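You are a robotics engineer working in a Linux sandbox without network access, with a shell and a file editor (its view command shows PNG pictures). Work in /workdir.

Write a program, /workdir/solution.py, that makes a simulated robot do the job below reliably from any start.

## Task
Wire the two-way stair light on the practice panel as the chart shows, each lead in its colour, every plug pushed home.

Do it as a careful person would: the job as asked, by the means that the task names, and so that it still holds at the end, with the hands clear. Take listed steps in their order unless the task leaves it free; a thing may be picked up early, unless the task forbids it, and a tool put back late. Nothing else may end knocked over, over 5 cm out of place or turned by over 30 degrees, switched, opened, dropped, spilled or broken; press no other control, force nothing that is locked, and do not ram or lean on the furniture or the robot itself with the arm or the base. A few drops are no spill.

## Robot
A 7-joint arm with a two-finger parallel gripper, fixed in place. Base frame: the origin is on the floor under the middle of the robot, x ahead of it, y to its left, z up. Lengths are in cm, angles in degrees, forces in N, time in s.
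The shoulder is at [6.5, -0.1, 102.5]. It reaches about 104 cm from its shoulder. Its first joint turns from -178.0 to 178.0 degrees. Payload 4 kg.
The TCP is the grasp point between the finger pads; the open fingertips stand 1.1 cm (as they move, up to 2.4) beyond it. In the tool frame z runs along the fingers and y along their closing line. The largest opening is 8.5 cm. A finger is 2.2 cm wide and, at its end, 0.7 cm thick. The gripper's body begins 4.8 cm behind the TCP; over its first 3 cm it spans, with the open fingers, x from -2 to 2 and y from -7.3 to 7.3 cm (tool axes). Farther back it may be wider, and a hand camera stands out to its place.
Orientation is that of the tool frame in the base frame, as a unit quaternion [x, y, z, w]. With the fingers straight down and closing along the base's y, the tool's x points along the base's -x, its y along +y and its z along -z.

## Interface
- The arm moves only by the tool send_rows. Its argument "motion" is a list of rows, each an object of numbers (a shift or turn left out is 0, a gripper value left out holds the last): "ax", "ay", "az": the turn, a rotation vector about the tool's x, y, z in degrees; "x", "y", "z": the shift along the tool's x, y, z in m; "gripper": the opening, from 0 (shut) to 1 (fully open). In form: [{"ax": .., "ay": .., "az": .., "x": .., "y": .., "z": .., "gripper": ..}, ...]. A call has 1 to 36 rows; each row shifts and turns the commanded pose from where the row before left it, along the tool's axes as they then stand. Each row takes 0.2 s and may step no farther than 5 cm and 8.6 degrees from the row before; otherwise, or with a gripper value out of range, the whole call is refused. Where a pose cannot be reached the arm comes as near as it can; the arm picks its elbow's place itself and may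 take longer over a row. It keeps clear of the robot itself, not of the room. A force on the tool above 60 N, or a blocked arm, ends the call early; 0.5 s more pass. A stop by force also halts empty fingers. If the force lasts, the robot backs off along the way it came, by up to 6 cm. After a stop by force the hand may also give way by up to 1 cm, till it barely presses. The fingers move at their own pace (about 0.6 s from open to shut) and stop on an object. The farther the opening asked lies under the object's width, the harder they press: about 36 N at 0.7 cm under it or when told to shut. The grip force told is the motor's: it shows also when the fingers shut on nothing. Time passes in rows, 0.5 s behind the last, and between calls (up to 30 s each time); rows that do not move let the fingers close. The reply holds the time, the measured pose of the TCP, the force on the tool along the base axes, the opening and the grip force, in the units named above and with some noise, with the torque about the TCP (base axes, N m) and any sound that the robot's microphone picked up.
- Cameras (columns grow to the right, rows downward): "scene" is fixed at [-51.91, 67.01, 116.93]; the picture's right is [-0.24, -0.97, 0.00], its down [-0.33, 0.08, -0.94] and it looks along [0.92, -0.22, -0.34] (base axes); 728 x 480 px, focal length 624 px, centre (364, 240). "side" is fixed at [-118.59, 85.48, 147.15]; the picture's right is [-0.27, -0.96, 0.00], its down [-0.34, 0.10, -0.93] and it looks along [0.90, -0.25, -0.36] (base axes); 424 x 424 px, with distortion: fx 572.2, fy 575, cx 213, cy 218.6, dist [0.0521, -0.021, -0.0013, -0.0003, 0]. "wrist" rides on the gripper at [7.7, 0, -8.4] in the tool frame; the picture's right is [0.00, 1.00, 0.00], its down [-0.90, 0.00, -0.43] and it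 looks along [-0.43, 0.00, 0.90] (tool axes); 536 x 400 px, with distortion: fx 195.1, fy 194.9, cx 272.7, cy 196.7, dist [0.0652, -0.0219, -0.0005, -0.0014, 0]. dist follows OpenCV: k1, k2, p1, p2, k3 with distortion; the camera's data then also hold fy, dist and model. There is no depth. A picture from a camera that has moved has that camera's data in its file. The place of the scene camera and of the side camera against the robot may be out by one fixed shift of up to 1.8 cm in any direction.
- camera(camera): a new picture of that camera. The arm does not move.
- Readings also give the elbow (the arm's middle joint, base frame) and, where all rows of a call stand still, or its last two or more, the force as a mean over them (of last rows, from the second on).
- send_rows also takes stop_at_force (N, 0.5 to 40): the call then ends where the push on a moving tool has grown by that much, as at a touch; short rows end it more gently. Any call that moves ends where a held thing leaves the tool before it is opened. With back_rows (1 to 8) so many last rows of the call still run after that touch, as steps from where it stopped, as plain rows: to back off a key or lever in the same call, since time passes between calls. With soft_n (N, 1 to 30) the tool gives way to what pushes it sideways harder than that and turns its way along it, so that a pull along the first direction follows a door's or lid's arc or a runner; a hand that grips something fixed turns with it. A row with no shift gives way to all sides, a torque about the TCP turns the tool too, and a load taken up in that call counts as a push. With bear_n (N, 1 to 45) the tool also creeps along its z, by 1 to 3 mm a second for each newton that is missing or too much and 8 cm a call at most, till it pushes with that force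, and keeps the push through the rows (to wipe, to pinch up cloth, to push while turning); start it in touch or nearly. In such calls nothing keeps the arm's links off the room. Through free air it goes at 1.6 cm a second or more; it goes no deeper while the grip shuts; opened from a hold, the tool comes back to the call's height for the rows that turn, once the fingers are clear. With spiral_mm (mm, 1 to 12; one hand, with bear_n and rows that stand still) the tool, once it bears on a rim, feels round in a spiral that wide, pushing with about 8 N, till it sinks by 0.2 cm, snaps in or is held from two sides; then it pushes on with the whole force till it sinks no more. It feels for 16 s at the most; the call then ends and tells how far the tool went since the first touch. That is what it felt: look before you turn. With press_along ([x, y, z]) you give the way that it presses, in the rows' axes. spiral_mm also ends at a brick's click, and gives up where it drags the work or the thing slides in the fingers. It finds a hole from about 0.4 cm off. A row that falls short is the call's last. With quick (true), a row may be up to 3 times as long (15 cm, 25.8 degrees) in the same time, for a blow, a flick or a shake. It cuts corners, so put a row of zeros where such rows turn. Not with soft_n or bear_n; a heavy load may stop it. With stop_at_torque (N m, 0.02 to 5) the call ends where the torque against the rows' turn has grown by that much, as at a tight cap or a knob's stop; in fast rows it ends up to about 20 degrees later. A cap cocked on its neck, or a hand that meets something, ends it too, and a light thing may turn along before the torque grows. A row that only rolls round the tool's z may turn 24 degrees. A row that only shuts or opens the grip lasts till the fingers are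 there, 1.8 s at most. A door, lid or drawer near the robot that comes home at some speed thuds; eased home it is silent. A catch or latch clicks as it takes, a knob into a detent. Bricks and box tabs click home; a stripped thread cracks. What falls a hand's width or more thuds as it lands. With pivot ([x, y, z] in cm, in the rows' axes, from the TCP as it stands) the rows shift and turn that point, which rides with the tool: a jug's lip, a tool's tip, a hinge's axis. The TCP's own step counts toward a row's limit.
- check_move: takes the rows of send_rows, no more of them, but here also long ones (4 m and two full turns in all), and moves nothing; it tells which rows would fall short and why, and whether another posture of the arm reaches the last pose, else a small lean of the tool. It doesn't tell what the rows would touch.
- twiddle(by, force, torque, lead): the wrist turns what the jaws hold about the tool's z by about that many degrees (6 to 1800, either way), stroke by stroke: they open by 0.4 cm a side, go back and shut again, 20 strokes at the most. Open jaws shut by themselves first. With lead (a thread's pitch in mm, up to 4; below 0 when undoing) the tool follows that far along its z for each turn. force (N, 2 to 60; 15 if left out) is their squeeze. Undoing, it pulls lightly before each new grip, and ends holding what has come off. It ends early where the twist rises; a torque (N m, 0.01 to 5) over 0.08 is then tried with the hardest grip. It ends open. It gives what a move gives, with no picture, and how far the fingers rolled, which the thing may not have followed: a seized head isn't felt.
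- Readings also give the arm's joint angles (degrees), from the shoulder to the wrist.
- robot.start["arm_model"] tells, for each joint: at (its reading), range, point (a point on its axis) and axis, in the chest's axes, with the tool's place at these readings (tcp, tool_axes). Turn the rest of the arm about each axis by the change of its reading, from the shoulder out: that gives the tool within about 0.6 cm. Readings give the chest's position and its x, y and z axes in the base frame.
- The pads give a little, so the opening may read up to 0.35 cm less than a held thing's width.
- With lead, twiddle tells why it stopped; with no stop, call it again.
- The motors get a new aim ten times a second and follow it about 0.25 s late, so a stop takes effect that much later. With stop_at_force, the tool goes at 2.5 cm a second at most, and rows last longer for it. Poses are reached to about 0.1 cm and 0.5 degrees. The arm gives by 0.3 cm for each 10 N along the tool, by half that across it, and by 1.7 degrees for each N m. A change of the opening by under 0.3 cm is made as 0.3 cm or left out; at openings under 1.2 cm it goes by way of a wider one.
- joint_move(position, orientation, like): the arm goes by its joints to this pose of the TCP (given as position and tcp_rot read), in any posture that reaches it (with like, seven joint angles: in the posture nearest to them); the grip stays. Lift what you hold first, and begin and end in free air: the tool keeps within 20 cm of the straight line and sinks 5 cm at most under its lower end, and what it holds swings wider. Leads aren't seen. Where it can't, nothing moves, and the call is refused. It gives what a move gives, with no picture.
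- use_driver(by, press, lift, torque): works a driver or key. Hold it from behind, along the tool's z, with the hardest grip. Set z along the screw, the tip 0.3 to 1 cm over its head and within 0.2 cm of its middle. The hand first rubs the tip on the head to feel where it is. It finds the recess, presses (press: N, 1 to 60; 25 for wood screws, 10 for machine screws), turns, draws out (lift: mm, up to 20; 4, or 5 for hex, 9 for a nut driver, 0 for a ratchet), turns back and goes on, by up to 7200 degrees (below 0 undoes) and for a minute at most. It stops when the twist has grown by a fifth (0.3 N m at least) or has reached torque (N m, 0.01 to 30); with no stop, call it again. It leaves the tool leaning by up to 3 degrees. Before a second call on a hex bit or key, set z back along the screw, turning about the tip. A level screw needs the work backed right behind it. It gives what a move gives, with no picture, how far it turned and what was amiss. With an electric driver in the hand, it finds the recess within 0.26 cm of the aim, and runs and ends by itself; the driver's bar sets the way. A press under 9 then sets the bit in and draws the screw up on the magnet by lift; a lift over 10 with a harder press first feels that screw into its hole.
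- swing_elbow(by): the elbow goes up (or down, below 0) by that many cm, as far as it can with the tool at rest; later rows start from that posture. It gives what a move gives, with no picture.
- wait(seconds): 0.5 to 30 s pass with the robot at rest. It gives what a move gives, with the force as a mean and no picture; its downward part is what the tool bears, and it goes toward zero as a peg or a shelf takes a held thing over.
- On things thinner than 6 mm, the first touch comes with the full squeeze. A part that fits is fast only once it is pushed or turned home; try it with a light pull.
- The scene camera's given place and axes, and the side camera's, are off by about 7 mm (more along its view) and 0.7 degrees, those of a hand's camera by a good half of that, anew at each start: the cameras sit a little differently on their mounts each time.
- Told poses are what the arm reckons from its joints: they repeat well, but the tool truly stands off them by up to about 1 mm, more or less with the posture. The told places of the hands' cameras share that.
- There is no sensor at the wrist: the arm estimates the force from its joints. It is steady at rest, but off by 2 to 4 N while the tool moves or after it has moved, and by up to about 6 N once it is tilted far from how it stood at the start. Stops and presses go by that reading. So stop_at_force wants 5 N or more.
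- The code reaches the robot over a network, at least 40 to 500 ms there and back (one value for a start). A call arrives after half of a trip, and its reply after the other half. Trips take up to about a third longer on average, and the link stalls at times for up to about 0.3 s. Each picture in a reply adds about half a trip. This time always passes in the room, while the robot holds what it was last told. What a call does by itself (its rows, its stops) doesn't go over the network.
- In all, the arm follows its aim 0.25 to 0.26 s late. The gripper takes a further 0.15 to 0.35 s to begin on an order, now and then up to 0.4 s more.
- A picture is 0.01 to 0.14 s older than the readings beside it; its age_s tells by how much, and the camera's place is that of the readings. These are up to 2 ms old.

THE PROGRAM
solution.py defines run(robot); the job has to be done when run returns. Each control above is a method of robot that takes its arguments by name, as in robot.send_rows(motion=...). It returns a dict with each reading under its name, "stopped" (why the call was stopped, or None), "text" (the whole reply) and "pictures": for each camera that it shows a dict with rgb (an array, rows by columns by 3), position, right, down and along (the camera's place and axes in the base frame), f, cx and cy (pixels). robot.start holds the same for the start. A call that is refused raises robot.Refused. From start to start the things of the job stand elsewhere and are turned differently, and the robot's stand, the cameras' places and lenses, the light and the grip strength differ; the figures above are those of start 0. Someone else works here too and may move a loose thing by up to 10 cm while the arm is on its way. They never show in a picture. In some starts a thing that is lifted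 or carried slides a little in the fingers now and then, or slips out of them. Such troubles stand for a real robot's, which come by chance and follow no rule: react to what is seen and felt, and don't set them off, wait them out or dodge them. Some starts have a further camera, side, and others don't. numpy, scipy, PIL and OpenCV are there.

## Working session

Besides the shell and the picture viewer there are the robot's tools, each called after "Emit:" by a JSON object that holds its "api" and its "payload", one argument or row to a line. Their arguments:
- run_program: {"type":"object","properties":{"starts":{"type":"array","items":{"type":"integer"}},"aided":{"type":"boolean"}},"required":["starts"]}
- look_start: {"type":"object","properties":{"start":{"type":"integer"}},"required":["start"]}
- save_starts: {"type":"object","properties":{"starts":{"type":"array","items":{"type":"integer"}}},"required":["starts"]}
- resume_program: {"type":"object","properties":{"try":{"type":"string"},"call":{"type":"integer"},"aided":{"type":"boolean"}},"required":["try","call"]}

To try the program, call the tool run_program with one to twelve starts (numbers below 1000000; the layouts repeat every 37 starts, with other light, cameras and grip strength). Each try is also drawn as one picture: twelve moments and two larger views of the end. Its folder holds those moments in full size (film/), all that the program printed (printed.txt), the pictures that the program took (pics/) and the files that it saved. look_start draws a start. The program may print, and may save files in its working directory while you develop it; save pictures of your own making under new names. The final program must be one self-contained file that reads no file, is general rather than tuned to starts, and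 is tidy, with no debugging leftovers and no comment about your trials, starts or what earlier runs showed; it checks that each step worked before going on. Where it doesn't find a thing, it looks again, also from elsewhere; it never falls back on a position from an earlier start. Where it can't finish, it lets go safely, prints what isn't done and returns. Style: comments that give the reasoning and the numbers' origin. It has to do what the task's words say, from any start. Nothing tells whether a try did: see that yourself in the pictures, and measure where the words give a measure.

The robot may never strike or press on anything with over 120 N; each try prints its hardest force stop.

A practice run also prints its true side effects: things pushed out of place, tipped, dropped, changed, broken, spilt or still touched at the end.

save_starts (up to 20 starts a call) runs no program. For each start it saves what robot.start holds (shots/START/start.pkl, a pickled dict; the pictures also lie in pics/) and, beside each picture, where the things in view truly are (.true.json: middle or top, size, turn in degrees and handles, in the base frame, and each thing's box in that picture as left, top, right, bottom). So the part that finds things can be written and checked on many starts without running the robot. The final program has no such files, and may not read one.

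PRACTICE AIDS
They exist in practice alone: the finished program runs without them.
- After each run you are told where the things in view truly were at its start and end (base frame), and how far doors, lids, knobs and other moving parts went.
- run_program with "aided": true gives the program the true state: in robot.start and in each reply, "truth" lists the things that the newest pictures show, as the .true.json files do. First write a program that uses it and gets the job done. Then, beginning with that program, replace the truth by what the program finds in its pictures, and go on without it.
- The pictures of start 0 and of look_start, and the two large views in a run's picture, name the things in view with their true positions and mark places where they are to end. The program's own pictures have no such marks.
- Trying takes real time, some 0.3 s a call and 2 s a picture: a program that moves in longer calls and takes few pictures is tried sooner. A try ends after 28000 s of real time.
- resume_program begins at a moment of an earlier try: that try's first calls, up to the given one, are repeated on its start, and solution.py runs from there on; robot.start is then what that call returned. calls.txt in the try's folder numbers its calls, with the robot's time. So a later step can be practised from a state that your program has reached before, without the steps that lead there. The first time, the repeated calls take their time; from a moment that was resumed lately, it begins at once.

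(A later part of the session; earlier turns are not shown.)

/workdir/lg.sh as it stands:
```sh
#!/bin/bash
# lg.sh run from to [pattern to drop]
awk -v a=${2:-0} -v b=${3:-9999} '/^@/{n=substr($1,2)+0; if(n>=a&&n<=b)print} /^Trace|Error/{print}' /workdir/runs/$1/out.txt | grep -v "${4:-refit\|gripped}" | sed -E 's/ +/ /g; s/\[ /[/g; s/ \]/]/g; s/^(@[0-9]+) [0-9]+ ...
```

Emit:
{"api": "run_program", "payload": {
  "starts": [11,12,5]
}}

```text
start 11: the program ran to its end; ended at 675 s after 316 calls; force stops 0; side effects: none; picture: runs/018_start11/film.png
truly, at the start (base frame, cm): red patch lead middle [22.5, 74.9, 74.3]; red patch plug middle [17.1, 67.9, 74.6], turned -24.0 degrees; red patch plug middle [20.8, 66.3, 74.6], turned -24.0 degrees; red patch lead middle [10.6, 69.8, 74.3]; red patch plug middle [1.9, 69.0, 74.6], turned -72.0 degrees; red patch plug middle [3.1, 65.2, 74.6], turned -72.0 degrees; red patch lead middle [73.8, 18.5, 74.3]; red patch plug middle [65.1, 19.4, 74.6], turned -82.0 degrees; red patch plug middle [65.6, 15.4, 74.6], turned -82.0 degrees; yellow patch lead middle [17.7, 44.9, 74.3]; yellow patch plug middle [19.9, 37.1, 74.6], turned 28.0 degrees; yellow patch plug middle [23.4, 39.1, 74.6], turned 28.0 degrees; yellow patch lead middle [39.0, 22.6, 74.3]; yellow patch plug middle [36.5, 30.6, 74.6], turned -148.0 degrees; yellow patch plug middle [33.1, 28.4, 74.6], turned -148.0 degrees; black patch lead middle [18.6, 58.4, 74.3]
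truly, at the end (base frame, cm): red patch lead middle [22.5, 74.9, 74.3]; red patch plug middle [17.1, 67.9, 74.6], turned -24.0 degrees; red patch plug middle [20.8, 66.3, 74.6], turned -24.0 degrees; red patch lead middle [10.6, 69.8, 74.3]; red patch plug middle [1.9, 69.0, 74.6], turned -72.0 degrees; red patch plug middle [3.1, 65.2, 74.6], turned -72.0 degrees; red patch lead middle [73.8, 18.5, 74.3]; red patch plug middle [65.1, 19.4, 74.6], turned -82.0 degrees; red patch plug middle [65.6, 15.4, 74.6], turned -82.0 degrees; yellow patch lead middle [40.1, 35.4, 86.4]; yellow patch plug middle [43.3, 32.1, 79.2], turned -17.0 degrees; yellow patch plug middle [38.1, 37.3, 79.2], turned 4.0 degrees; yellow patch lead middle [45.0, 39.8, 84.9]; yellow patch plug middle [46.3, 35.1, 79.2], turned -63.0 degrees; yellow patch plug middle [41.0, 40.3, 79.2], turned -85.0 degrees; black patch lead middle [18.5, 58.4, 74.3]
switch A 1 to switch B 1: something lay under the fingers
switch A 1 to switch B 1: something lay under the fingers
switch A 1 to switch B 1: something lay under the fingers
switch A 2 to switch B 2: something lay under the fingers
switch A 2 to switch B 2: something lay under the fingers

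start 12: the program ran to its end; ended at 716 s after 315 calls; force stops 0; side effects: none; picture: runs/018_start12/film.png
truly, at the start (base frame, cm): red patch lead middle [26.9, 71.3, 74.3]; red patch plug middle [18.5, 68.5, 74.6], turned -58.0 degrees; red patch plug middle [20.6, 65.1, 74.6], turned -58.0 degrees; red patch lead middle [12.8, 64.6, 74.3]; red patch plug middle [4.2, 62.9, 74.6], turned -66.0 degrees; red patch plug middle [5.8, 59.3, 74.6], turned -66.0 degrees; red patch lead middle [79.7, 25.6, 74.3]; red patch plug middle [72.8, 20.2, 74.6], turned -39.0 degrees; red patch plug middle [75.9, 17.7, 74.6], turned -39.0 degrees; yellow patch lead middle [23.9, 44.3, 74.3]; yellow patch plug middle [28.3, 37.3, 74.6], turned 47.0 degrees; yellow patch plug middle [31.1, 40.2, 74.6], turned 47.0 degrees; yellow patch lead middle [44.7, 17.7, 74.3]; yellow patch plug middle [43.5, 25.9, 74.6], turned -157.0 degrees; yellow patch plug middle [39.8, 24.4, 74.6], turned -157.0 degrees; black patch lead middle [24.2, 62.8, 74.3]
truly, at the end (base frame, cm): red patch lead middle [26.9, 71.3, 74.3]; red patch plug middle [18.5, 68.5, 74.6], turned -58.0 degrees; red patch plug middle [20.6, 65.1, 74.6], turned -58.0 degrees; red patch lead middle [12.8, 64.6, 74.3]; red patch plug middle [4.2, 62.9, 74.6], turned -66.0 degrees; red patch plug middle [5.8, 59.3, 74.6], turned -66.0 degrees; red patch lead middle [79.7, 25.6, 74.3]; red patch plug middle [72.8, 20.2, 74.6], turned -39.0 degrees; red patch plug middle [75.9, 17.7, 74.6], turned -39.0 degrees; yellow patch lead middle [44.9, 40.0, 86.8]; yellow patch plug middle [41.6, 40.8, 79.4], turned -5.0 degrees; yellow patch plug middle [46.8, 35.6, 79.2], turned 42.0 degrees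; yellow patch lead middle [47.9, 41.9, 86.5]; yellow patch plug middle [49.8, 38.6, 79.2], turned -75.0 degrees; yellow patch plug middle [44.6, 43.8, 79.2], turned -86.0 degrees; black patch lead middle [24.2, 62.8, 74.3]
switch A 1 to switch B 1: something lay under the fingers
switch A 1 to switch B 1: something lay under the fingers
switch A 2 to switch B 2: something lay under the fingers
switch A 2 to switch B 2: something lay under the fingers

start 5: the program ran to its end; ended at 677 s after 354 calls; force stops 0; side effects: none; picture: runs/018_start5/film.png
truly, at the start (base frame, cm): red patch lead middle [25.0, 62.1, 74.3]; red patch plug middle [16.2, 60.9, 74.6], turned -69.0 degrees; red patch plug middle [17.7, 57.2, 74.6], turned -69.0 degrees; red patch lead middle [22.9, 82.1, 74.3]; red patch plug middle [17.0, 75.5, 74.6], turned -29.0 degrees; red patch plug middle [20.5, 73.6, 74.6], turned -29.0 degrees; red patch lead middle [73.9, 21.2, 74.3]; red patch plug middle [66.5, 16.4, 74.6], turned -44.0 degrees; red patch plug middle [69.4, 13.6, 74.6], turned -44.0 degrees; yellow patch lead middle [24.9, 43.7, 74.3]; yellow patch plug middle [28.6, 36.2, 74.6], turned 40.0 degrees; yellow patch plug middle [31.6, 38.8, 74.6], turned 40.0 degrees; yellow patch lead middle [51.2, 15.2, 74.3]; yellow patch plug middle [48.2, 22.9, 74.6], turned -145.0 degrees; yellow patch plug middle [44.9, 20.7, 74.6], turned -145.0 degrees; black patch lead middle [35.2, 64.8, 74.3]
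truly, at the end (base frame, cm): red patch lead middle [25.0, 62.1, 74.3]; red patch plug middle [16.2, 60.9, 74.6], turned -69.0 degrees; red patch plug middle [17.7, 57.2, 74.6], turned -69.0 degrees; red patch lead middle [22.9, 82.1, 74.3]; red patch plug middle [17.0, 75.5, 74.6], turned -29.0 degrees; red patch plug middle [20.5, 73.6, 74.6], turned -29.0 degrees; red patch lead middle [73.9, 21.2, 74.3]; red patch plug middle [66.5, 16.4, 74.6], turned -44.0 degrees; red patch plug middle [69.4, 13.6, 74.6], turned -44.0 degrees; yellow patch lead middle [44.7, 34.8, 83.0]; yellow patch plug middle [50.4, 32.1, 79.2], turned -69.0 degrees; yellow patch plug middle [45.1, 37.3, 79.2], turned 35.0 degrees; yellow patch lead middle [51.6, 38.6, 86.3]; yellow patch plug middle [53.3, 35.1, 79.2], turned -75.0 degrees; yellow patch plug middle [48.1, 40.3, 79.2], turned -78.0 degrees; black patch lead middle [35.2, 64.8, 74.3]
switch A 1 to switch B 1: something lay under the fingers
switch A 1 to switch B 1: something lay under the fingers
switch A 1 to switch B 1: something lay under the fingers
switch A 2 to switch B 2: the fingers did not close on the plug alone
switch A 2 to switch B 2: something lay under the fingers
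switch A 2 to switch B 2: something lay under the fingers
```

```bash
cd /workdir; W=200 ./lg.sh 018_start12 30 476 "refit\|lowered\|eased\|gaps\| all " | sed -E 's/stopped in row.*//' | head -60; W=170 ./lg.sh 018_start11 30 476 "refit\|lowered\|eased\|gaps\| all \|pushed\|spiral\|trouble" | head -16; grep -B3 -A3 "rolled" runs/018_start12/out.txt | head -8 | cut -c1-150
```

```text
@42 squeezed 2.60
@56 squeezed 2.60
@73 found [switch A 1 | switch B 1] [11.82 -13.46 -3.34] [y[10.8 -15.7 -3.3][-0.82 0.57 0] q0.74 | y[-6.7 -13.9 -3.3][0.89 0.45 0] q0.71]
@73 plan c28.8 y[10.8 -15.7 -3.3][-0.82 0.57 0] q0.74 a64 d0.5 m0 pick[-35 0 -26] -> switch B 1 [5.8 -1.4 4.8] [40 0 64] n7
@79 rolled [0.01 -0.06 -1.27] 6.44
@82 trouble something lay under the fingers
@94 found [switch A 1 | switch B 1] [12.93 -17.14 0] [y[-6.6 -13.9 -3.3][0.88 0.48 0] q0.69 | y[11.3 -14.6 -3.3][-0.98 0.21 0] q0.75 | y[10.7 -15.8 -3.3][-0.85 0.53 0] q0.90]
@94 plan c25.3 y[11.3 -14.6 -3.3][-0.98 0.21 0] q0.75 a48 d0.5 m0 pick[-12 0 -42] -> switch B 1 [7.4 -2 5.4] [90 0 48] n7
@100 rolled [0.08 -0.05 -0.86] 6.52
@103 trouble something lay under the fingers
@119 found [switch A 1 | switch B 1] [15.11 -15.47 0] [y[-6.7 -14 -3.3][0.91 0.41 -0] q0.70 | y[11.3 -14.5 -3.3][-0.96 0.27 0] q0.89 | y[10.3 -17 -3.3][-0.91 0.42 0] q0.88]
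@119 plan c14.2 y[11.3 -14.5 -3.3][-0.96 0.27 0] q0.89 a72 d0.5 m0 pick[-16 0 -18] -> switch B 1 [6.3 -1.8 4.5] [60 0 72] n7
@125 gripped 1.27 [-0.02 0.01 0.01]
@129 pushed [0.07 0.21 9.1] 1.04 
@130 pushed [1.27 0 17.9] 1.18 
@131 pushed [1.27 -0.71 26.4] 1.21 
@132 pushed [0.42 -0.28 32.4] 1.22 
@133 pushed [-0.71 1.84 31] 1.68 heard: snap
@153 found [switch A 1] [5.92 -7 -1] [y[-6.6 -14 -3.3][0.92 0.4 0] q0.68 | y[11.6 -8.9 -1.9][-0.35 -0.58 -0.74] q0.93]
@153 plan c2.9 y[11.6 -8.9 -1.9][-0.35 -0.58 -0.74] q0.93 a64 d0.8 m0 pick[87 23 28] -> switch A 1 [-0.6 -1.7 4.8] [70 0 64] n5
@159 gripped 1.41 [0.02 0.04 0.04]
@162 spiral [-0.03 0.12 -1.57] 
@163 pushed [0.35 -2.76 10.9] 1.57 heard: snap
@164 pushed [0.99 -2.4 18.6] 1.58 heard: snap
@186 found [switch A 2 | switch B 2] [-34 -2 -4] [y[-8.8 -14.3 -2][0.99 0.05 -0.15] q0.64]
@205 found [switch A 2 | switch B 2] [0 -12 -4] [y[-6.7 -14.5 -3.3][0.97 0.24 0] q0.72]
@205 plan c22.6 y[-6.7 -14.5 -3.3][0.97 0.24 0] q0.72 a64 d0.5 m0 pick[-166 0 -26] -> switch A 2 [1.6 -5.6 4.8] [140 0 64] n7
@211 rolled [0.02 -0.01 -1.8] 6.48
@214 trouble something lay under the fingers
@238 found [switch A 2 | switch B 2] [-9.3 -15.23 0] [y[-6.7 -13.2 -3.3][0.99 -0.11 0] q0.75 | y[-6.7 -14.7 -3.3][0.98 0.19 0] q0.90]
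@238 plan c24.6 y[-6.7 -13.2 -3.3][0.99 -0.11 0] q0.75 a64 d0.5 m0 pick[173 0 -26] -> switch A 2 [1.6 -5.6 4.8] [140 0 64] n7
@244 rolled [-0.09 0.01 -1.47] 6.52
@247 trouble something lay under the fingers
@260 found [switch A 2 | switch B 2] [-9.35 -12.94 0] [y[-6.8 -17.1 -3.3][1 -0.05 0] q0.88 | y[-6.8 -13.1 -3.3][1 -0.07 0] q0.87]
@260 plan c10.0 y[-6.8 -17.1 -3.3][1 -0.05 0] q0.88 a72 d0.5 m0 pick[177 0 -18] -> switch A 2 [1.4 -5.8 4.5] [130 0 72] n7
@272 gripped 1.27 [-0.06 -0.04 0.03]
@275 spiral [-0.11 0.08 -1.04] 
@276 pushed [0.71 -3.11 13.1] 1.05 
@277 pushed [0.64 -0.64 19.1] 1.12 
@278 pushed [-0.5 -0.78 26.4] 1.17 
@279 pushed [-0.64 -3.04 32] 1.18 
@280 pushed [-0.07 1.48 32.1] 1.46 
@281 pushed [-0.85 0.28 40.5] 1.63 heard: snap
@298 found [switch B 2] [0 -7 -1] [y[1.2 -9.1 0.4][0.04 -1 -0] q0.92]
@298 plan c2.5 y[1.2 -9.1 0.4][0.04 -1 -0] q0.92 a72 d1.1 m0 pick[92 -12 -18] -> switch B 2 [8.2 -5.5 4.5] [120 0 72] n5
@304 gripped 1.37 [0.03 -0.02 -0.02]
@307 spiral [0.02 -0.12 -1.01] 
@308 pushed [0.07 -2.76 14.1] 1.01 
@309 pushed [0.64 -1.06 20.8] 1.05 
@310 pushed [0.35 -0.07 25.8] 1.06 
@311 pushed [0 -0.42 33.7] 1.07 
@312 pushed [-1.06 1.91 26] 1.71 heard: snap
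@46 squeezed 2.60
@54 squeezed 2.60
@76 found [switch A 1 | switch B 1] [2.87 -13.96 -3.33] [y[-11.8 -15.2 -3.3][0.99 0.16 0] q0.70 | y[3.1 -11.7 -3.3][-1 -0.02 0] q0.74 | y[-12.8 -14.4 -3.3][-0.58 0.81 -0]
@76 plan c18.9 y[3.2 -12.2 -2.4][-0.76 0.45 0.47] q0.72 a72 d0.5 m0 pick[-30 0 -46] -> switch A 1 [-1.4 -1.6 4.5] [50 0 72] n7
@82 rolled [-0.01 0.06 -1.78] 6.53
@97 found [switch A 1 | switch B 1] [4.79 -12.82 0] [y[-11.6 -15.4 -2.9][0.75 -0.59 0.3] q0.70 | y[3.3 -11.3 -3.3][-1 0.08 0] q0.73 | y[2.9 -12.5 -3.3][-0.9 0.44 0] q0.86
@97 plan c31.9 y[2.9 -12.5 -3.3][-0.9 0.44 0] q0.86 a72 d0.5 m0 pick[-26 0 -18] -> switch A 1 [-1.1 -1.8 4.5] [60 0 72] n7
@107 rolled [0.01 -0.02 -1.86] 6.47
@123 found [switch A 1 | switch B 1] [4.62 -13.28 0] [y[-11.9 -15 -3.3][0.97 0.25 0] q0.70 | y[3.4 -11 -3.3][-0.99 0.11 0] q0.73 | y[2.9 -12.6 -3.3][-0.92 0.39 0] q0.85 |
@123 plan c25.8 y[2.9 -12.6 -3.3][-0.92 0.39 0] q0.85 a48 d0.5 m0 pick[-23 0 -42] -> switch A 1 [-1.3 -1.5 5.4] [50 0 48] n7
@133 rolled [0.04 0.07 -0.95] 6.53
@148 found [switch A 1 | switch B 1] [6.53 -14.16 0] [y[3.7 -10 -3.3][-0.96 0.27 0] q0.86 | y[-11.6 -15 -2.9][0.92 0.28 0.28] q0.69 | y[2.9 -12.8 -3.3][-0.93 0.37 0] q0.8
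@148 plan c16.5 y[2.9 -12.8 -3.3][-0.93 0.37 0] q0.83 a64 d0.5 m0 pick[-22 0 -26] -> switch A 1 [-1.4 -1.6 4.8] [50 0 64] n7
@154 gripped 1.27 [0 0.04 0.07]
@180 found [switch B 1] [0 -7 -1] [y[-2.2 -9.2 0.1][0.05 -0.99 -0.13] q0.84 | y[-11.7 -15.3 -3.3][0.8 -0.59 0] q0.75 | y[-23.1 -14.6 -3.3][0.53 -0.85 0] q0.84]
@180 plan c2.3 y[-2.2 -9.2 0.1][0.05 -0.99 -0.13] q0.84 a64 d1.1 m0 pick[93 0 -18] -> switch B 1 [8.2 -1.3 4.8] [120 0 64] n5
  #77 send_ 3  t 162.4 p [41.47, 23.23, 78.15] F [0.7, 0.1, 1.7] w 2.83 q [2, 42, -18, 117, -35, 25, -63] 
  #78 send_ 3 {'stop_at_force': 10} t 163.8 p [41.51, 23.43, 77.97] F [0.8, 0.4, 2.1] w 2.83 q [2, 42, -18, 117, -35, 24, -62] stopped in row 3: the f
  #79 send_ 10 {'bear_n': 8} t 166.9 p [41.47, 23.38, 76.7] F [-0.6, 0.3, 2.8] w 6.44 q [1, 44, -19, 117, -35, 23, -61] 
@79 97s rolled [ 0.01 -0.06 -1.27] 6.44
  #80 send_ 1  t 167.9 p [41.65, 22.59, 79.78] F [0.0, -0.2, 0.8] w 6.48 q [1, 39, -17, 117, -34, 27, -63] 
  #81 send_ 1  t 169.4 p [41.68, 22.58, 79.79] F [-0.2, -0.3, 0.4] w 2.75 q [1, 39, -17, 117, -34, 28, -63] 
  #82 send_ 4  t 171.0 p [42.14, 19.73, 85.65] F [-0.6, 0.7, 0.3] w 2.75 q [-1, 30, -14, 115, -31, 39, -66] 
--
```

```bash
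cd /workdir; ls; ls dev dev/src runs | head -120; wc -l dev/src/*.py; cat build.sh
```

```text
__pycache__
build.sh
dev
lg.sh
mo.py
mont.py
pics
push.sh
runs
shots
solution.py
start0
v
dev:
ba0.pkl
ba0.py
charts.py
crop.py
crops.py
e1.py
e2.py
e3.py
e4.py
e5.py
e6.py
ed.py
edge.py
lib0.py
m1.py
m2.py
off.py
p1.pkl
p1.py
p2.py
reach.py
rec.py
res_ins.py
resume.py
rims.py
shapes.pkl
shapes.py
src
src_ctx2
t1.py
t2.py
t3.py
t4.py
t5.py
t6.py
t7.py
t8.py
t9.py

dev/src:
10_head.py
20_arm.py
30_view.py
40_plugs.py
50_plan.py
60_job.py
70_wire.py

runs:
003_start14
004_start14
005_start14
006_start14
007_start14
008_start13
008_start17
008_start26
008_start5
008_start6
008_start9
009_start14
009_start20
009_start5
009_start9
010_start14
010_start20
010_start6
011_start14
011_start20
011_start6
011_start9
012_start0
012_start1
012_start14
012_start2
012_start20
012_start3
013_start10
013_start11
013_start12
013_start13
013_start15
013_start16
013_start4
013_start5
013_start7
013_start8
014_start16
015_start5
016_start16
017_start11
018_start11
018_start12
018_start5
  109 dev/src/10_head.py
  221 dev/src/20_arm.py
  199 dev/src/30_view.py
  319 dev/src/40_plugs.py
  342 dev/src/50_plan.py
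  202 dev/src/60_job.py
  355 dev/src/70_wire.py
 1747 total
cd /workdir; cat dev/src/*.py dev/rec.py $1 > solution.py; python -m py_compile solution.py
```

```bash
cd /workdir; cat dev/src/10_head.py dev/src/20_arm.py
```

```text
"""Wire the two-way stair light on the practice panel.

Lengths are in cm, angles in degrees. Once the panel is found, everything is reckoned in the
panel's frame: origin in socket 1 of switch A, x to the right, y to the back, z up.
"""
import itertools
from collections import namedtuple

import cv2
import numpy as np
from scipy.optimize import least_squares
from scipy.sparse.csgraph import dijkstra
from scipy.spatial import cKDTree
from scipy.spatial.transform import Rotation

UP = np.array([0.0, 0.0, 1.0])

# ---------------------------------------------------------------- the equipment
# All sizes were measured in calibrated pictures of the hand camera.
# Sockets: (column, row, colour); columns are 7.4 apart, rows 4.2.
SOCKETS = {
    "supply L": (0, 0, "red"), "fuse IN": (1, 0, "red"), "switch A C": (2, 0, "red"),
    "switch B C": (3, 0, "red"), "lamp L": (4, 0, "red"),
    "supply N": (0, 1, "black"), "fuse OUT": (1, 1, "red"), "switch A 1": (2, 1, "yellow"),
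    "switch B 1": (3, 1, "yellow"), "lamp N": (4, 1, "black"),
    "supply E": (0, 2, "green"), "switch A 2": (2, 2, "yellow"),
    "switch B 2": (3, 2, "yellow"), "lamp E": (4, 2, "green"),
}
STEPS = np.array([(column - 2, 1 - row, 0) for column, row, _ in SOCKETS.values()], float)
GRID = STEPS * [7.4, 4.2, 0]
GRID_COLOURS = np.array([colour for _, _, colour in SOCKETS.values()])
PLACE = dict(zip(SOCKETS, GRID))
COLOURS = ("red", "yellow", "green", "black")
DISC = 1.05                                   # radius of a socket's coloured disc
TABLE = -4.0                                  # the panel is 4 high
PANEL = np.array([[-19.3, -6.95, TABLE], [17.4, 12.8, 0.0]])
# The panel is screwed to the middle of a bench 120 wide, with a wall at its right end.
BENCH_FRONT, WALL = -21.0, 60.0
# Fuse, two toggles and lamp, as spheres (x, y, z, radius).
FITTINGS = np.array([
    [-9.6, 8.4, 0.3, 1.5], [-7.2, 8.4, 0.3, 1.5], [-1.0, 8.1, 1.0, 1.3], [6.4, 8.1, 1.0, 1.3],
    [13.8, 8.2, -0.6, 2.2], [13.8, 8.2, 2.0, 1.3], [13.8, 8.2, 3.8, 1.5]])
# The chart is an A3 sheet that leans back; its drawing repeats the socket grid a little larger.
CHART_SIZE, CHART_LEAN = (42.2, 30.1), 30.5
CHART_DOTS = STEPS[:, :2] * [8.02, 4.68] + [1.0, 10.8]

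# A plug along its axis, from its middle: pin tip, front and rear of the body, end of the sleeve.
TIP, FRONT, REAR, SLEEVE = 2.8, 1.2, -1.8, -2.8
BODY_R, CORD_R = 0.71, 0.2                    # the body is a hexagon, 1.3 across its flats
LYING = 0.67                                  # height of a lying plug's axis

OPEN = 2.8        # working opening: 0.7 of room beside a plug, and clear of its twin 4 away
FINGER_END, FINGER_HALF = 2.4, 1.1            # nearly shut fingers, from the robot's data


def unit(v):
    return v / np.linalg.norm(v, axis=-1, keepdims=True)


def level(heading):
    """The horizontal direction with this heading."""
    return np.array([np.cos(np.radians(heading)), np.sin(np.radians(heading)), 0.0])


def heading_of(v):
    return np.degrees(np.arctan2(v[1], v[0]))


def wrap(angle):
    return (angle + 180) % 360 - 180


def turn(axes, angles):
    return Rotation.from_euler(axes, angles, degrees=True).as_matrix()


def angle_between(a, b):
    return np.degrees(np.arccos(np.clip(np.sum(a * b, -1), -1, 1)))


def hand_boxes(opening):
    """The hand as boxes (low and high corner) in the tool frame, from its outline in pictures."""
    h = opening / 2
    paired = [(1.1, h, h + 0.7, 1.4, FINGER_END), (1.1, h, h + 1.35, -1.8, 1.4),
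              (1.4, h, h + 3.1, -3.3, -1.8), (1.95, h - 0.2, h + 4.0, -5.0, -3.3)]
    boxes = [[(-x, y0, z0), (x, y1, z1)] for x, a, b, z0, z1 in paired
             for y0, y1 in ((a, b), (-b, -a))]
    boxes += [[(-1.95, -6.5, -8.6), (1.95, 6.5, -5.0)],        # knuckles
              [(-1.4, -4.3, -10.5), (1.4, 4.3, -8.6)],         # palm
              [(-5.5, -1.7, -12.4), (-3.0, 1.7, -8.5)],        # connector
              [(-3.8, -3.8, -24.0), (3.8, 3.8, -10.4)],        # motor and flange
              [(3.7, -1.3, -13.0), (9.9, 1.3, -8.5)],          # hand camera
              [(3.5, -4.8, -17.0), (7.9, 4.8, -14.0)],         # the arm's own camera
              [(-5.5, -5.5, -35.5), (5.5, 5.5, -24.0)]]        # wrist
    return np.array(boxes)


def box_corners(boxes):
    pick = np.array(list(itertools.product((0, 1), repeat=3)))
    return boxes[:, pick, np.arange(3)]


def box_distance(points, low, high):
    """Signed distance of points from a box."""
    beyond = np.maximum(low - points, points - high)
    outside = np.maximum(beyond, 0)
    return np.sqrt(np.sum(outside * outside, -1)) + np.minimum(beyond.max(-1), 0)


# ---------------------------------------------------------------- the arm
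Pose = namedtuple("Pose", "p R")
DOWN = np.diag([1.0, -1.0, -1.0])             # fingers down, camera toward heading 0
CAMERA = np.array([7.7, 0.0, -8.4])           # in the tool frame
# Shoulder, link lengths and joint ranges, from the robot's arm model.
SHOULDER = np.array([6.0, 0.0, 102.5])
UPPER_ARM, FOREARM, HAND = 42.1, 31.45, 30.95
LIMITS = np.array([175.0, 126.0, 175.0, 145.0, 175.0, 117.0, 175.0])


class Trouble(Exception):
    """A step did not come out as planned."""


def orient(angles):
    """Tool axes from heading (of the camera's side), roll, and lean (toward the camera's side)."""
    return turn("ZXY", np.asarray(angles, float) * [1, 1, -1]) @ DOWN


def angles_of(R):
    return Rotation.from_matrix(R @ DOWN).as_euler("ZXY", degrees=True) * [1, 1, -1]


def postures(p, R):
    """Best joint angles for tool poses (base frame) and their margin to the joints' ends.

    The joints' small offsets are left out, which costs a degree or two; the robot's own
    check_move has the last word.
    """
    swing = np.radians(np.arange(-60, 61, 15))[:, None, None]
    reach = p - HAND * R[..., 2] - SHOULDER
    length = np.linalg.norm(reach, axis=-1, keepdims=True)
    along = reach / length
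    over = unit(UP - along * along[:, 2:] + 1e-9)
    near = (UPPER_ARM ** 2 - FOREARM ** 2 + length ** 2) / (2 * length)
    out = np.sqrt(np.maximum(UPPER_ARM ** 2 - near ** 2, 1e-4))
    elbow = near * along + out * (np.cos(swing) * over + np.sin(swing) * np.cross(along, over))
    upper, fore = unit(elbow), unit(reach - elbow)
    hinge = unit(np.cross(upper, fore))
    q1 = np.arctan2(upper[..., 1], upper[..., 0])
    side = np.stack([-np.sin(q1), np.cos(q1), 0 * q1], -1)

    def about(a, b, axis):
        return np.arctan2(np.sum(np.cross(a, b) * axis, -1), np.sum(a * b, -1))

    options = []
    for flip in (1, -1):
        wrist = flip * unit(np.cross(fore, R[..., 2]) + 1e-9)
        options.append(np.degrees(np.stack([
            q1, np.arccos(upper[..., 2]), -about(side, hinge, upper), about(upper, fore, hinge),
            -about(hinge, wrist, fore), about(fore, R[..., 2], wrist),
            -about(wrist, -R[..., 1], R[..., 2])], -1)))
    q = np.concatenate(options)
    margin = np.minimum((LIMITS - abs(q)).min(-1), q[..., 3] - 10)
    margin = np.where(np.tile(elbow[..., 2], (2, 1)) > -2, margin, -90)
    comfort = np.minimum(margin, 20) - 3 * abs(np.tile(swing[:, 0], (2, 1))) - 0.02 * abs(q[..., 4])
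    best = comfort.argmax(0), np.arange(len(p))
    return q[best], margin[best]


def nearest(poses, pose):
    """The index of the pose that is most like this one."""
    return int(np.argmin([np.linalg.norm(other.p - pose.p) + np.linalg.norm(other.R - pose.R)
                          for other in poses]))


class Arm:
    """Moves the tool in the work frame. Every move is reckoned from the pose last measured."""

    def __init__(self, robot):
        self.robot = robot
        self.origin, self.axes = np.zeros(3), np.eye(3)
        self.reading = robot.start
        self.heard = ""
        self.reset_heading()

    def set_frame(self, origin, heading):
        self.origin, self.axes = origin, turn("Z", heading)
        self.reset_heading()

    def to_base(self, p, R):
        return self.origin + p @ self.axes.T, self.axes @ R

    @property
    def pose(self):
        R = Rotation.from_quat(self.reading["tcp_rot"]).as_matrix()
        return Pose((self.reading["position"] - self.origin) @ self.axes, self.axes.T @ R)

    @property
    def force(self):
        return self.reading["contact_force"] @ self.axes

    @property
    def opening(self):
        return self.reading["grip_width"]

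    @property
    def shoulder(self):
        return (SHOULDER - self.origin) @ self.axes

    def reset_heading(self):
        self.heading = self.unwound(angles_of(self.pose.R)[0], self.pose.p)

    def unwound(self, heading, p):
        """The last joint's two ends meet where the camera faces the robot: count from opposite."""
        outward = heading_of(p - self.shoulder)
        return outward + wrap(heading - outward)

    def margin(self, p, R):
        """How far (degrees) the joints stay from their ends at these poses."""
        return postures(*self.to_base(np.reshape(p, (-1, 3)), np.reshape(R, (-1, 3, 3))))[1]

    def route(self, waypoints, pivot=np.zeros(3), step=3.5, start=None):
        """Poses, a row apart, that take the point `pivot` of the tool straight through waypoints."""
        here = self.pose if start is None else start
        a = angles_of(here.R)
        a[0] = (self.heading + wrap(a[0] - self.heading) if start is None
                else self.unwound(a[0], here.p))
        at, poses = here.p + here.R @ pivot, []
        for p, R in waypoints:
            b, to = angles_of(R), p + R @ pivot
            small_turn = a[0] + wrap(b[0] - a[0])
            b[0] = small_turn if abs(small_turn - a[0]) < 20 else self.unwound(b[0], p)
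            turning = np.hypot(abs(b[0] - a[0]) + abs(b[1] - a[1]), b[2] - a[2])
            swept = np.linalg.norm(to - at) + np.radians(turning) * np.linalg.norm(pivot)
            n = int(np.ceil(max(swept / step, turning / 7.5, 1e-6)))
            share = np.arange(1, n + 1)[:, None] / n
            poses += [Pose(q - S @ pivot, S)
                      for q, S in zip(at + share * (to - at), orient(a + share * (b - a)))]
            a, at = b, to
        return poses

    def rows(self, poses):
        rows = []
        for a, b in zip([self.pose] + poses, poses):
            shift = a.R.T @ (b.p - a.p) / 100
            spin = Rotation.from_matrix(a.R.T @ b.R).as_rotvec(degrees=True)
            rows.append(dict(zip(("x", "y", "z", "ax", "ay", "az"), map(float, (*shift, *spin)))))
        return rows

    def can_follow(self, poses):
        stride = -(-len(poses) // 35)
        rows = self.rows(poses[stride - 1:-1:stride] + poses[-1:])
        try:
            return "would fall short" not in self.robot.check_move(motion=rows)
        except self.robot.Refused:
            return False

    def note(self, reply):
        self.reading = reply
        self.heard += "".join(line for line in reply["text"].splitlines() if "heard" in line)

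    def follow(self, poses, **options):
        """Run through poses; tell why the robot stopped early, if it did."""
        for first in range(0, len(poses), 36):
            part = poses[first:first + 36]
            self.note(self.robot.send_rows(motion=self.rows(part), **options))
            last = nearest(part, self.pose)
            for pose in part[:last] + [self.pose]:
                self.heading += wrap(angles_of(pose.R)[0] - self.heading)
            if self.reading["stopped"]:
                return self.reading["stopped"]
            if np.linalg.norm(self.pose.p - part[-1].p) > 0.8:
                return "it fell short"
        return None

    def move(self, waypoints, pivot=np.zeros(3), step=3.5):
        stopped = self.follow(self.route(waypoints, pivot, step))
        if stopped:
            raise Trouble("the arm was stopped: " + stopped)

    def shifted(self, shift):
        return Pose(self.pose.p + shift, self.pose.R)

    def lean(self, shift):
        """Shift the arm's aim slowly; against something firm that changes only the force."""
        self.follow(self.route([self.shifted(shift)], step=0.2))

    def grip(self, opening):
        self.note(self.robot.send_rows(motion=[{"gripper": opening / 8.5}]))

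    def bear(self, force, rows, **options):
        """Keep pressing straight down through the rows."""
        self.note(self.robot.send_rows(motion=rows, bear_n=force, **options,
                                       press_along=(-UP @ self.pose.R).tolist()))

    def lift_elbow(self):
        """Left to itself the elbow droops sideways, toward the room and the joints' ends."""
        p, R = self.to_base(*self.pose)
        reach = p - HAND * R[:, 2] - SHOULDER
        arm = self.reading["elbow"] - SHOULDER
        along = unit(reach) * (arm @ unit(reach))
        highest = along[2] + np.linalg.norm(arm - along) * np.linalg.norm(unit(reach)[:2])
        if highest - arm[2] > 5:
            self.note(self.robot.swing_elbow(by=float(min(highest - arm[2] - 1, 25))))

    @property
    def wound_up(self):
        joints = self.reading["joint angles"]
        return joints[1] < 0 or abs(joints[2]) > 110 or abs(joints[4]) > 150

    def change_posture(self, pose):
        """Go by the joints to a pose in free air, into the posture with most room to move on."""
        p, R = self.to_base(*pose)
        like = postures(p[None], R[None])[0][0]
        try:
            self.note(self.robot.joint_move(
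                position=p.tolist(), orientation=Rotation.from_matrix(R).as_quat().tolist(),
                like=like.tolist()))
        except self.robot.Refused:
            return False
        self.reset_heading()
        return not self.reading["stopped"]

    def looking(self, target, heading, elevation, distance):
        """The pose whose camera sees target a little above the fingers in its picture."""
        R = orient([heading, 0, 100 - elevation])
        back = UP * np.sin(np.radians(elevation)) - level(heading) * np.cos(np.radians(elevation))
        return Pose(target + distance * back - R @ CAMERA, R)
```

```bash
cd /workdir; cat dev/src/70_wire.py
```

```text
# ---------------------------------------------------------------- the job
# The chart's connections, from the back row to the front: the hand comes from the front, so it
# never has to reach over a finished lead.
CONNECTIONS = [("fuse IN", "supply L"), ("switch B C", "lamp L"), ("switch A C", "fuse OUT"),
               ("switch A 1", "switch B 1"), ("switch A 2", "switch B 2"),
               ("supply N", "lamp N"), ("lamp E", "supply E")]
# Where (y) to set a short lead's second plug down, between the panel and the bench's edge.
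LANDINGS = (-12.0, -14.5, -10.0)


class Lead:
    """What is known of the lead that is being wired."""

    def __init__(self, sockets):
        self.sockets, self.colour = sockets, SOCKETS[sockets[0]][2]
        self.short = cord_length(self.colour) == SHORT
        self.place = None                     # where the plug to be taken next should be
        self.standing = None                  # the socket that it stands in without being home
        self.others = []                      # the plugs of other leads of its colour
        self.attempts = 0
        self.landings = itertools.cycle(LANDINGS)


class Job(Scout):
    def __init__(self, robot):
        super().__init__(robot)
        self.mishaps = []                     # poses where something went wrong
        self.hindered = []                    # sockets where a plug had to be drawn out again
        self.leads = [Lead(sockets) for sockets in CONNECTIONS]
        self.popped = False

    @property
    def planner(self):
        return Planner(self.arm, self.room, self.mishaps)

    # ------------------------------------------------------------ handling a plug
    def approach(self, plans):
        """Go to the stand-off of the first plan that the arm can follow to its end."""
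        for plan in itertools.islice(plans, 6):
            start = grasp_pose(plan.grasp)
            held = in_hand(plan.grasp.plug, start)
            onward = [start] + self.arm.route(plan.waypoints, tip_of(held), start=start)
            log("plan", plan)
            if self.travel(backed_off(start), onward):
                return plan
        return None

    def take(self, grasp, sights):
        """Look once more, close the fingers on the plug, and tell how it sits in them."""
        arm, plug = self.arm, grasp.plug
        close = self.placed(self.picture())
        depth, known = close.depth_in(plug.colour, along_plug(plug, np.linspace(-1.2, 0.6, 5)))
        if known.sum() > 1 and np.median(depth[known]) < 0.1:
            raise Trouble("the plug has been moved")
        if not socket_of(plug):
            outline = Outline(sights + [close], plug.colour, plug.p)
            plug = Plug(plug.colour, *outline.settle(plug.p, plug.axis), plug.quality)
            log("refit", plug.p - grasp.plug.p, angle_between(plug.axis, grasp.plug.axis))
        pose = grasp_pose(grasp._replace(plug=plug))
        if grasp.skew:
            arm.grip(opening_for(grasp.skew))
        arm.move([backed_off(pose, 1.5)], step=2.5)
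        arm.follow(arm.route([pose], step=0.5), stop_at_force=10)
        if np.linalg.norm(arm.pose.p - pose.p) > 0.7 and plug.p[2] < TABLE + 1:
            self.roll_aside()
            raise Trouble("something lay under the fingers")
        arm.grip(0)
        log("gripped", arm.opening, arm.pose.p - pose.p)
        if not 1.0 < arm.opening < 1.6:
            raise Trouble("the fingers did not close on the plug alone")
        return in_hand(plug, arm.pose)

    def roll_aside(self):
        """Open the fingers under light pressure: what one of them stands on rolls outward."""
        arm, start = self.arm, self.arm.pose
        widths = [width for width in np.arange(OPEN, 6.5, 0.6)
                  if self.room.clearance(stacked([start]), width)[0] > 0]
        arm.bear(8, [{"gripper": float(width) / 8.5} for width in widths] + [{}] * 3)
        log("rolled", arm.pose.p - start.p, arm.opening)
        arm.move([backed_off(start, 2)])

    def tip(self, held):
        return self.arm.pose.p + self.arm.pose.R @ tip_of(held)

    def depth_of(self, held):
        """How far the held plug's tip is below the panel's top."""
        return -self.tip(held)[2]

    def find_hole(self, held, socket):
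        """Lower the pin into the socket as far as the catch; on the rim, feel round for the hole.

        A plug can only turn in the fingers about their closing line, and its cord turns it so
        that the pin points toward the hand. Such a pin jams some 0.6 deep, until the hand, drawn
        back over the socket, levers the plug upright.
        """
        arm, R = self.arm, self.arm.pose.R
        ahead = level(angles_of(R)[0])
        for offset in (0, 0.7, 0, -0.7, 1.3):
            spot = PLACE[socket] + offset * ahead
            if self.depth_of(held) > -0.4:
                arm.move([arm.shifted((self.depth_of(held) + 0.7) * UP),
                          holding(held, spot + 0.7 * UP, R)])
            arm.follow(arm.route([holding(held, spot - 0.9 * UP, R)], step=0.15), stop_at_force=8)
            log("lowered", self.depth_of(held), arm.force)
            if self.depth_of(held) < 0.7:
                arm.bear(10, [{}] * 10, spiral_mm=7)
                log("spiral", self.tip(held) - PLACE[socket], arm.reading["stopped"])
            off = (self.tip(held) - PLACE[socket]) @ ahead
            if 0.4 < self.depth_of(held) < 0.8 and off > 0.25:
                back = arm.route([arm.shifted(-(off + 0.4) * ahead)], step=0.1)
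                arm.bear(10, arm.rows(back) + [{}] * 3)
                log("levered", (self.tip(held) - PLACE[socket]) @ ahead, self.depth_of(held))
            if self.depth_of(held) > 0.45:
                return
        raise Trouble("the pin does not find the hole")

    def push_home(self, held, idle_force):
        """Press straight down, harder each time, until the plug snaps in; tell if it went freely.

        Arm and pads together give 0.04 cm per newton along the tool and 0.06 across it. The
        sideways force is kept at nothing, because it would jam the pin.
        """
        arm, along = self.arm, self.arm.pose.R[:, 2]
        give = 0.06 * np.eye(3) - 0.02 * np.outer(along, along)
        freely = True
        for force in (14, 21, 27, 33, 39, 45, 50, 50):
            # The snap comes just short of home, so 21 N are given in any case.
            slid_down = hand_corners(stacked([arm.pose]), HELD)[0, 0, :, 2].min() < 0.12
            if ("snap" in arm.heard and force > 21) or slid_down or not arm.opening > 1.0:
                break
            depth = self.depth_of(held)
            arm.lean(give @ (arm.force - idle_force - force * UP))
            log("pushed", arm.force - idle_force, self.depth_of(held), arm.heard)
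            if arm.reading["stopped"]:
                break
            # Under a hard push a plug jumps the last 0.45; onto a cord it only creeps.
            freely = force < 39 or self.depth_of(held) - depth > 0.3
        for _ in range(2):
            if (arm.force - idle_force)[2] > 7:
                arm.lean(give @ (arm.force - idle_force - 3 * UP))
        log("eased", arm.force - idle_force)
        return freely

    def insert(self, held, socket):
        """Put the plug into the socket; draw it out again, twice at most, if it is hindered."""
        arm, idle_force = self.arm, self.arm.force
        self.find_hole(held, socket)
        if self.push_home(held, idle_force) or self.hindered.count(socket) >= 2:
            return
        self.hindered.append(socket)
        arm.follow(arm.route([arm.shifted(4 * UP)], step=0.5))
        if "pop" in arm.heard or "snap" not in arm.heard:
            arm.heard = ""
            raise Trouble("something is caught under the plug")

    def carry_out(self, plan, sights):
        """Take the plug where the plan says. If that fails on the way, put it back."""
        arm, socket, waypoints = self.arm, plan.socket, plan.waypoints
        held = self.take(plan.grasp, sights)
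        if socket is not None:
            # Stand the plug upright over the socket as it truly sits in the fingers.
            R = orient([angles_of(waypoints[-1].R)[0], 0, angle_between(held.axis, UP)])
            waypoints = waypoints[:-2] + [holding(held, PLACE[socket] + z * UP, R)
                                          for z in (2.0, 0.7)]
        route = [arm.shifted(0.3 * UP)] + arm.route(waypoints, tip_of(held), 2.5)
        try:
            self.carry(route[1:])
            if socket is not None:
                self.insert(held, socket)
        except Trouble:
            self.mishaps.append(arm.pose)
            if arm.opening > 1.0 and "left the tool" not in (arm.reading["stopped"] or ""):
                arm.follow(arm.route(route[nearest(route, arm.pose)::-1]))
            raise
        return held

    def carry(self, route):
        stopped = self.arm.follow(route)
        if stopped or self.arm.opening < 1.0:
            raise Trouble(f"the plug did not arrive: {stopped or 'it slipped out'}")

    def let_go(self):
        self.arm.grip(OPEN)
        self.arm.follow(self.arm.route([backed_off(self.arm.pose)], step=2.0))

    # ------------------------------------------------------------ wiring a lead
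    def free(self, lead):
        return [socket for socket in lead.sockets if socket not in self.seated]

    def anchor(self, lead):
        """The lead's plug that is home already, if there is one."""
        return next((seated_plug(s) for s in lead.sockets if s in self.seated), None)

    def handiest(self, lead):
        """Where the best loose plug to begin the lead with was last seen."""
        planner, middle = self.planner, np.mean([PLACE[socket] for socket in lead.sockets], 0)

        def bother(plug):
            grasps = planner.grasps(plug, (56, 72)) or [
                grasp._replace(cost=grasp.cost + 2) for grasp in planner.grasps(plug, (90, 120))]
            return ((grasps[0].cost if grasps else 15) + np.linalg.norm(plug.p - middle) / 4
                    + 25 * max(0.8 - plug.quality, 0))

        plugs = self.loose[lead.colour]
        return min(plugs, key=bother).p if plugs else None

    def far_end(self, lead, plugs, fussy):
        """Which of the plugs hangs on the cord that comes out of the lead's seated plug.

        Those that lie as they did before the lead was lifted belong to other leads. Among the
        rest it is the one with an unbroken way along the cord.
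        """
        length, sleeve = cord_length(lead.colour), along_plug(self.anchor(lead), SLEEVE)
        plugs = [plug for plug in plugs
                 if np.linalg.norm(along_plug(plug, SLEEVE) - sleeve) < length + 1
                 and not any(np.linalg.norm(plug.p - old.p) < 1.0 and plug.axis @ old.axis > 0.9
                             for old in lead.others)]
        if not plugs:
            return []
        ends = [along_plug(plug, SLEEVE) for plug in plugs]
        gaps = np.maximum(ways_along(self.cords[lead.colour], sleeve, ends) - length, 0)
        log("gaps", gaps)
        best = np.argmin(gaps / 4 - [40 * min(plug.quality, 0.85) for plug in plugs])
        return [] if fussy and lead.others and gaps[best] > 25 else [plugs[best]]

    def seek(self, lead):
        """Look for the lead's next plug where it should be, then all round; give the sights too.

        The first round passes over doubtful plugs: shadows can look like black ones.
        """
        anchor = self.anchor(lead)
        places = [self.handiest(lead) if lead.place is None else lead.place]
        if anchor is not None:
            places += [anchor.p + [x, y, 0] for x, y in ((0, -9), (-9, 2), (9, 2))]
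        places = [place for place in places + TABLE_AREAS if place is not None]
        for count, place in enumerate(2 * places):
            fussy = count < len(places)
            for _ in range(3):
                sights, plugs = self.survey(lead.colour, place, 5 * ((lead.attempts + count) % 3 - 1))
                log("found", self.free(lead), place, plugs)
                for socket in self.free(lead):
                    plug = standing_plug(socket)
                    if socket in map(socket_of, plugs) or (
                            socket == lead.standing and not missing(sights, plug)):
                        return sights, [plug]
                plugs = [plug for plug in plugs if plug.quality > 0.7 or not fussy]
                if anchor is not None:
                    plugs = self.far_end(lead, plugs, fussy)
                close = [plug for plug in plugs if np.linalg.norm(plug.p - place) < 12]
                if close:
                    return sights, close
                if not plugs:
                    break
                place = max(plugs, key=lambda plug: plug.quality).p
        lead.attempts += 4
        raise Trouble(f"no {lead.colour} plug is to be seen")

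    def choose(self, lead, plugs):
        """Settle on a plan for one of the plugs and go to its stand-off."""
        anchor, standing = self.anchor(lead), socket_of(plugs[0])
        if standing in lead.sockets:
            return self.approach(self.planner.plans(plugs, [standing], anchor, None))
        landing = next(lead.landings) if lead.short and anchor is None else None
        plan = (self.approach(self.planner.plans(plugs, self.free(lead), anchor, landing))
                or self.approach(self.planner.moves(plugs, anchor)))
        if plan is None and anchor is not None:
            # The loose end lies where the fingers cannot get at it: begin the lead anew.
            self.seated.remove(socket_of(anchor))
            plan = self.approach(self.planner.plans([anchor], lead.sockets, None, next(lead.landings)))
            if plan is None:
                self.seated.append(socket_of(anchor))
        return plan

    def set_apart(self, lead, taken):
        """Before a lead is first lifted, note the plugs of its colour that are not on it."""
        plugs = [plug for plug in self.loose[lead.colour]
                 if plug.quality > 0.7 and np.linalg.norm(plug.p - taken.p) > 1]
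        if plugs:
            ways = ways_along(self.cords[lead.colour], along_plug(taken, SLEEVE),
                              [along_plug(plug, SLEEVE) for plug in plugs])
            # A gap in the cord as seen leaves the nearest plug as the likeliest.
            doubts = np.minimum(ways, 40) / 4 + [np.linalg.norm(plug.p - taken.p) for plug in plugs]
            if doubts.min() < 22:
                del plugs[doubts.argmin()]
        waiting = sum(len(self.free(other)) for other in self.leads
                      if other.colour == lead.colour and other is not lead)
        lead.others = sorted(plugs, key=lambda plug: -plug.quality)[:waiting]

    def advance(self, lead):
        """Bring one plug of the lead into its socket, or else to a better place."""
        arm = self.arm
        sights, plugs = self.seek(lead)
        lead.place, lead.standing = plugs[0].p, None
        plan = self.choose(lead, plugs)
        if plan is None:
            raise Trouble("there is no way to take the plug")
        taken, stood_in = plan.grasp.plug, socket_of(plan.grasp.plug)
        if self.anchor(lead) is None and not stood_in:
            self.set_apart(lead, taken)
        self.loose[lead.colour] = list(lead.others)
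        self.heed_pops()
        try:
            held = self.carry_out(plan, sights)
            lead.place = arm.pose.p + arm.pose.R @ held.p
            if plan.socket is not None and "snap" not in arm.heard:
                lead.standing = plan.socket
                raise Trouble("the plug did not snap home")
        except Trouble:
            self.mishaps.append(arm.pose)
            lead.place = arm.pose.p * [1, 1, 0]
            raise
        finally:
            if stood_in:
                arm.heard = arm.heard.replace("pop", "", 1)
            self.let_go()
        if plan.socket is not None:
            self.seated.append(plan.socket)
            lead.place = PLACE[plan.socket] * [0.8, 0, 0] + [0, -7, -1] if lead.short else taken.p

    def heed_pops(self):
        """Forget what has been heard, but for a pop: that is a seated plug coming out."""
        self.popped |= "pop" in self.arm.heard
        self.arm.heard = ""

    def wire(self):
        """Work on the first unfinished lead, until a last look shows every plug in its socket."""
        checked = False
        while True:
            self.heed_pops()
            lead = next((lead for lead in self.leads
                         if self.free(lead) and lead.attempts < 16), None)
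            if self.popped or (lead is None and not checked):
                self.inspect()
                self.popped, checked = False, True
                continue
            if lead is None:
                return
            lead.attempts, checked = lead.attempts + 1, False
            try:
                self.advance(lead)
            except (Trouble, self.robot.Refused) as trouble:
                log("trouble", trouble)
                print(" to ".join(lead.sockets) + ":", trouble)


def run(robot):
    job = Job(robot)
    try:
        job.map_bench()
        job.wire()
        job.unwind(np.zeros(3))
    except (Trouble, robot.Refused) as trouble:
        print(trouble)
    empty = [socket for socket in SOCKETS if socket not in job.seated]
    print("Not wired: " + ", ".join(empty) if empty else "All 14 plugs are home.")
```

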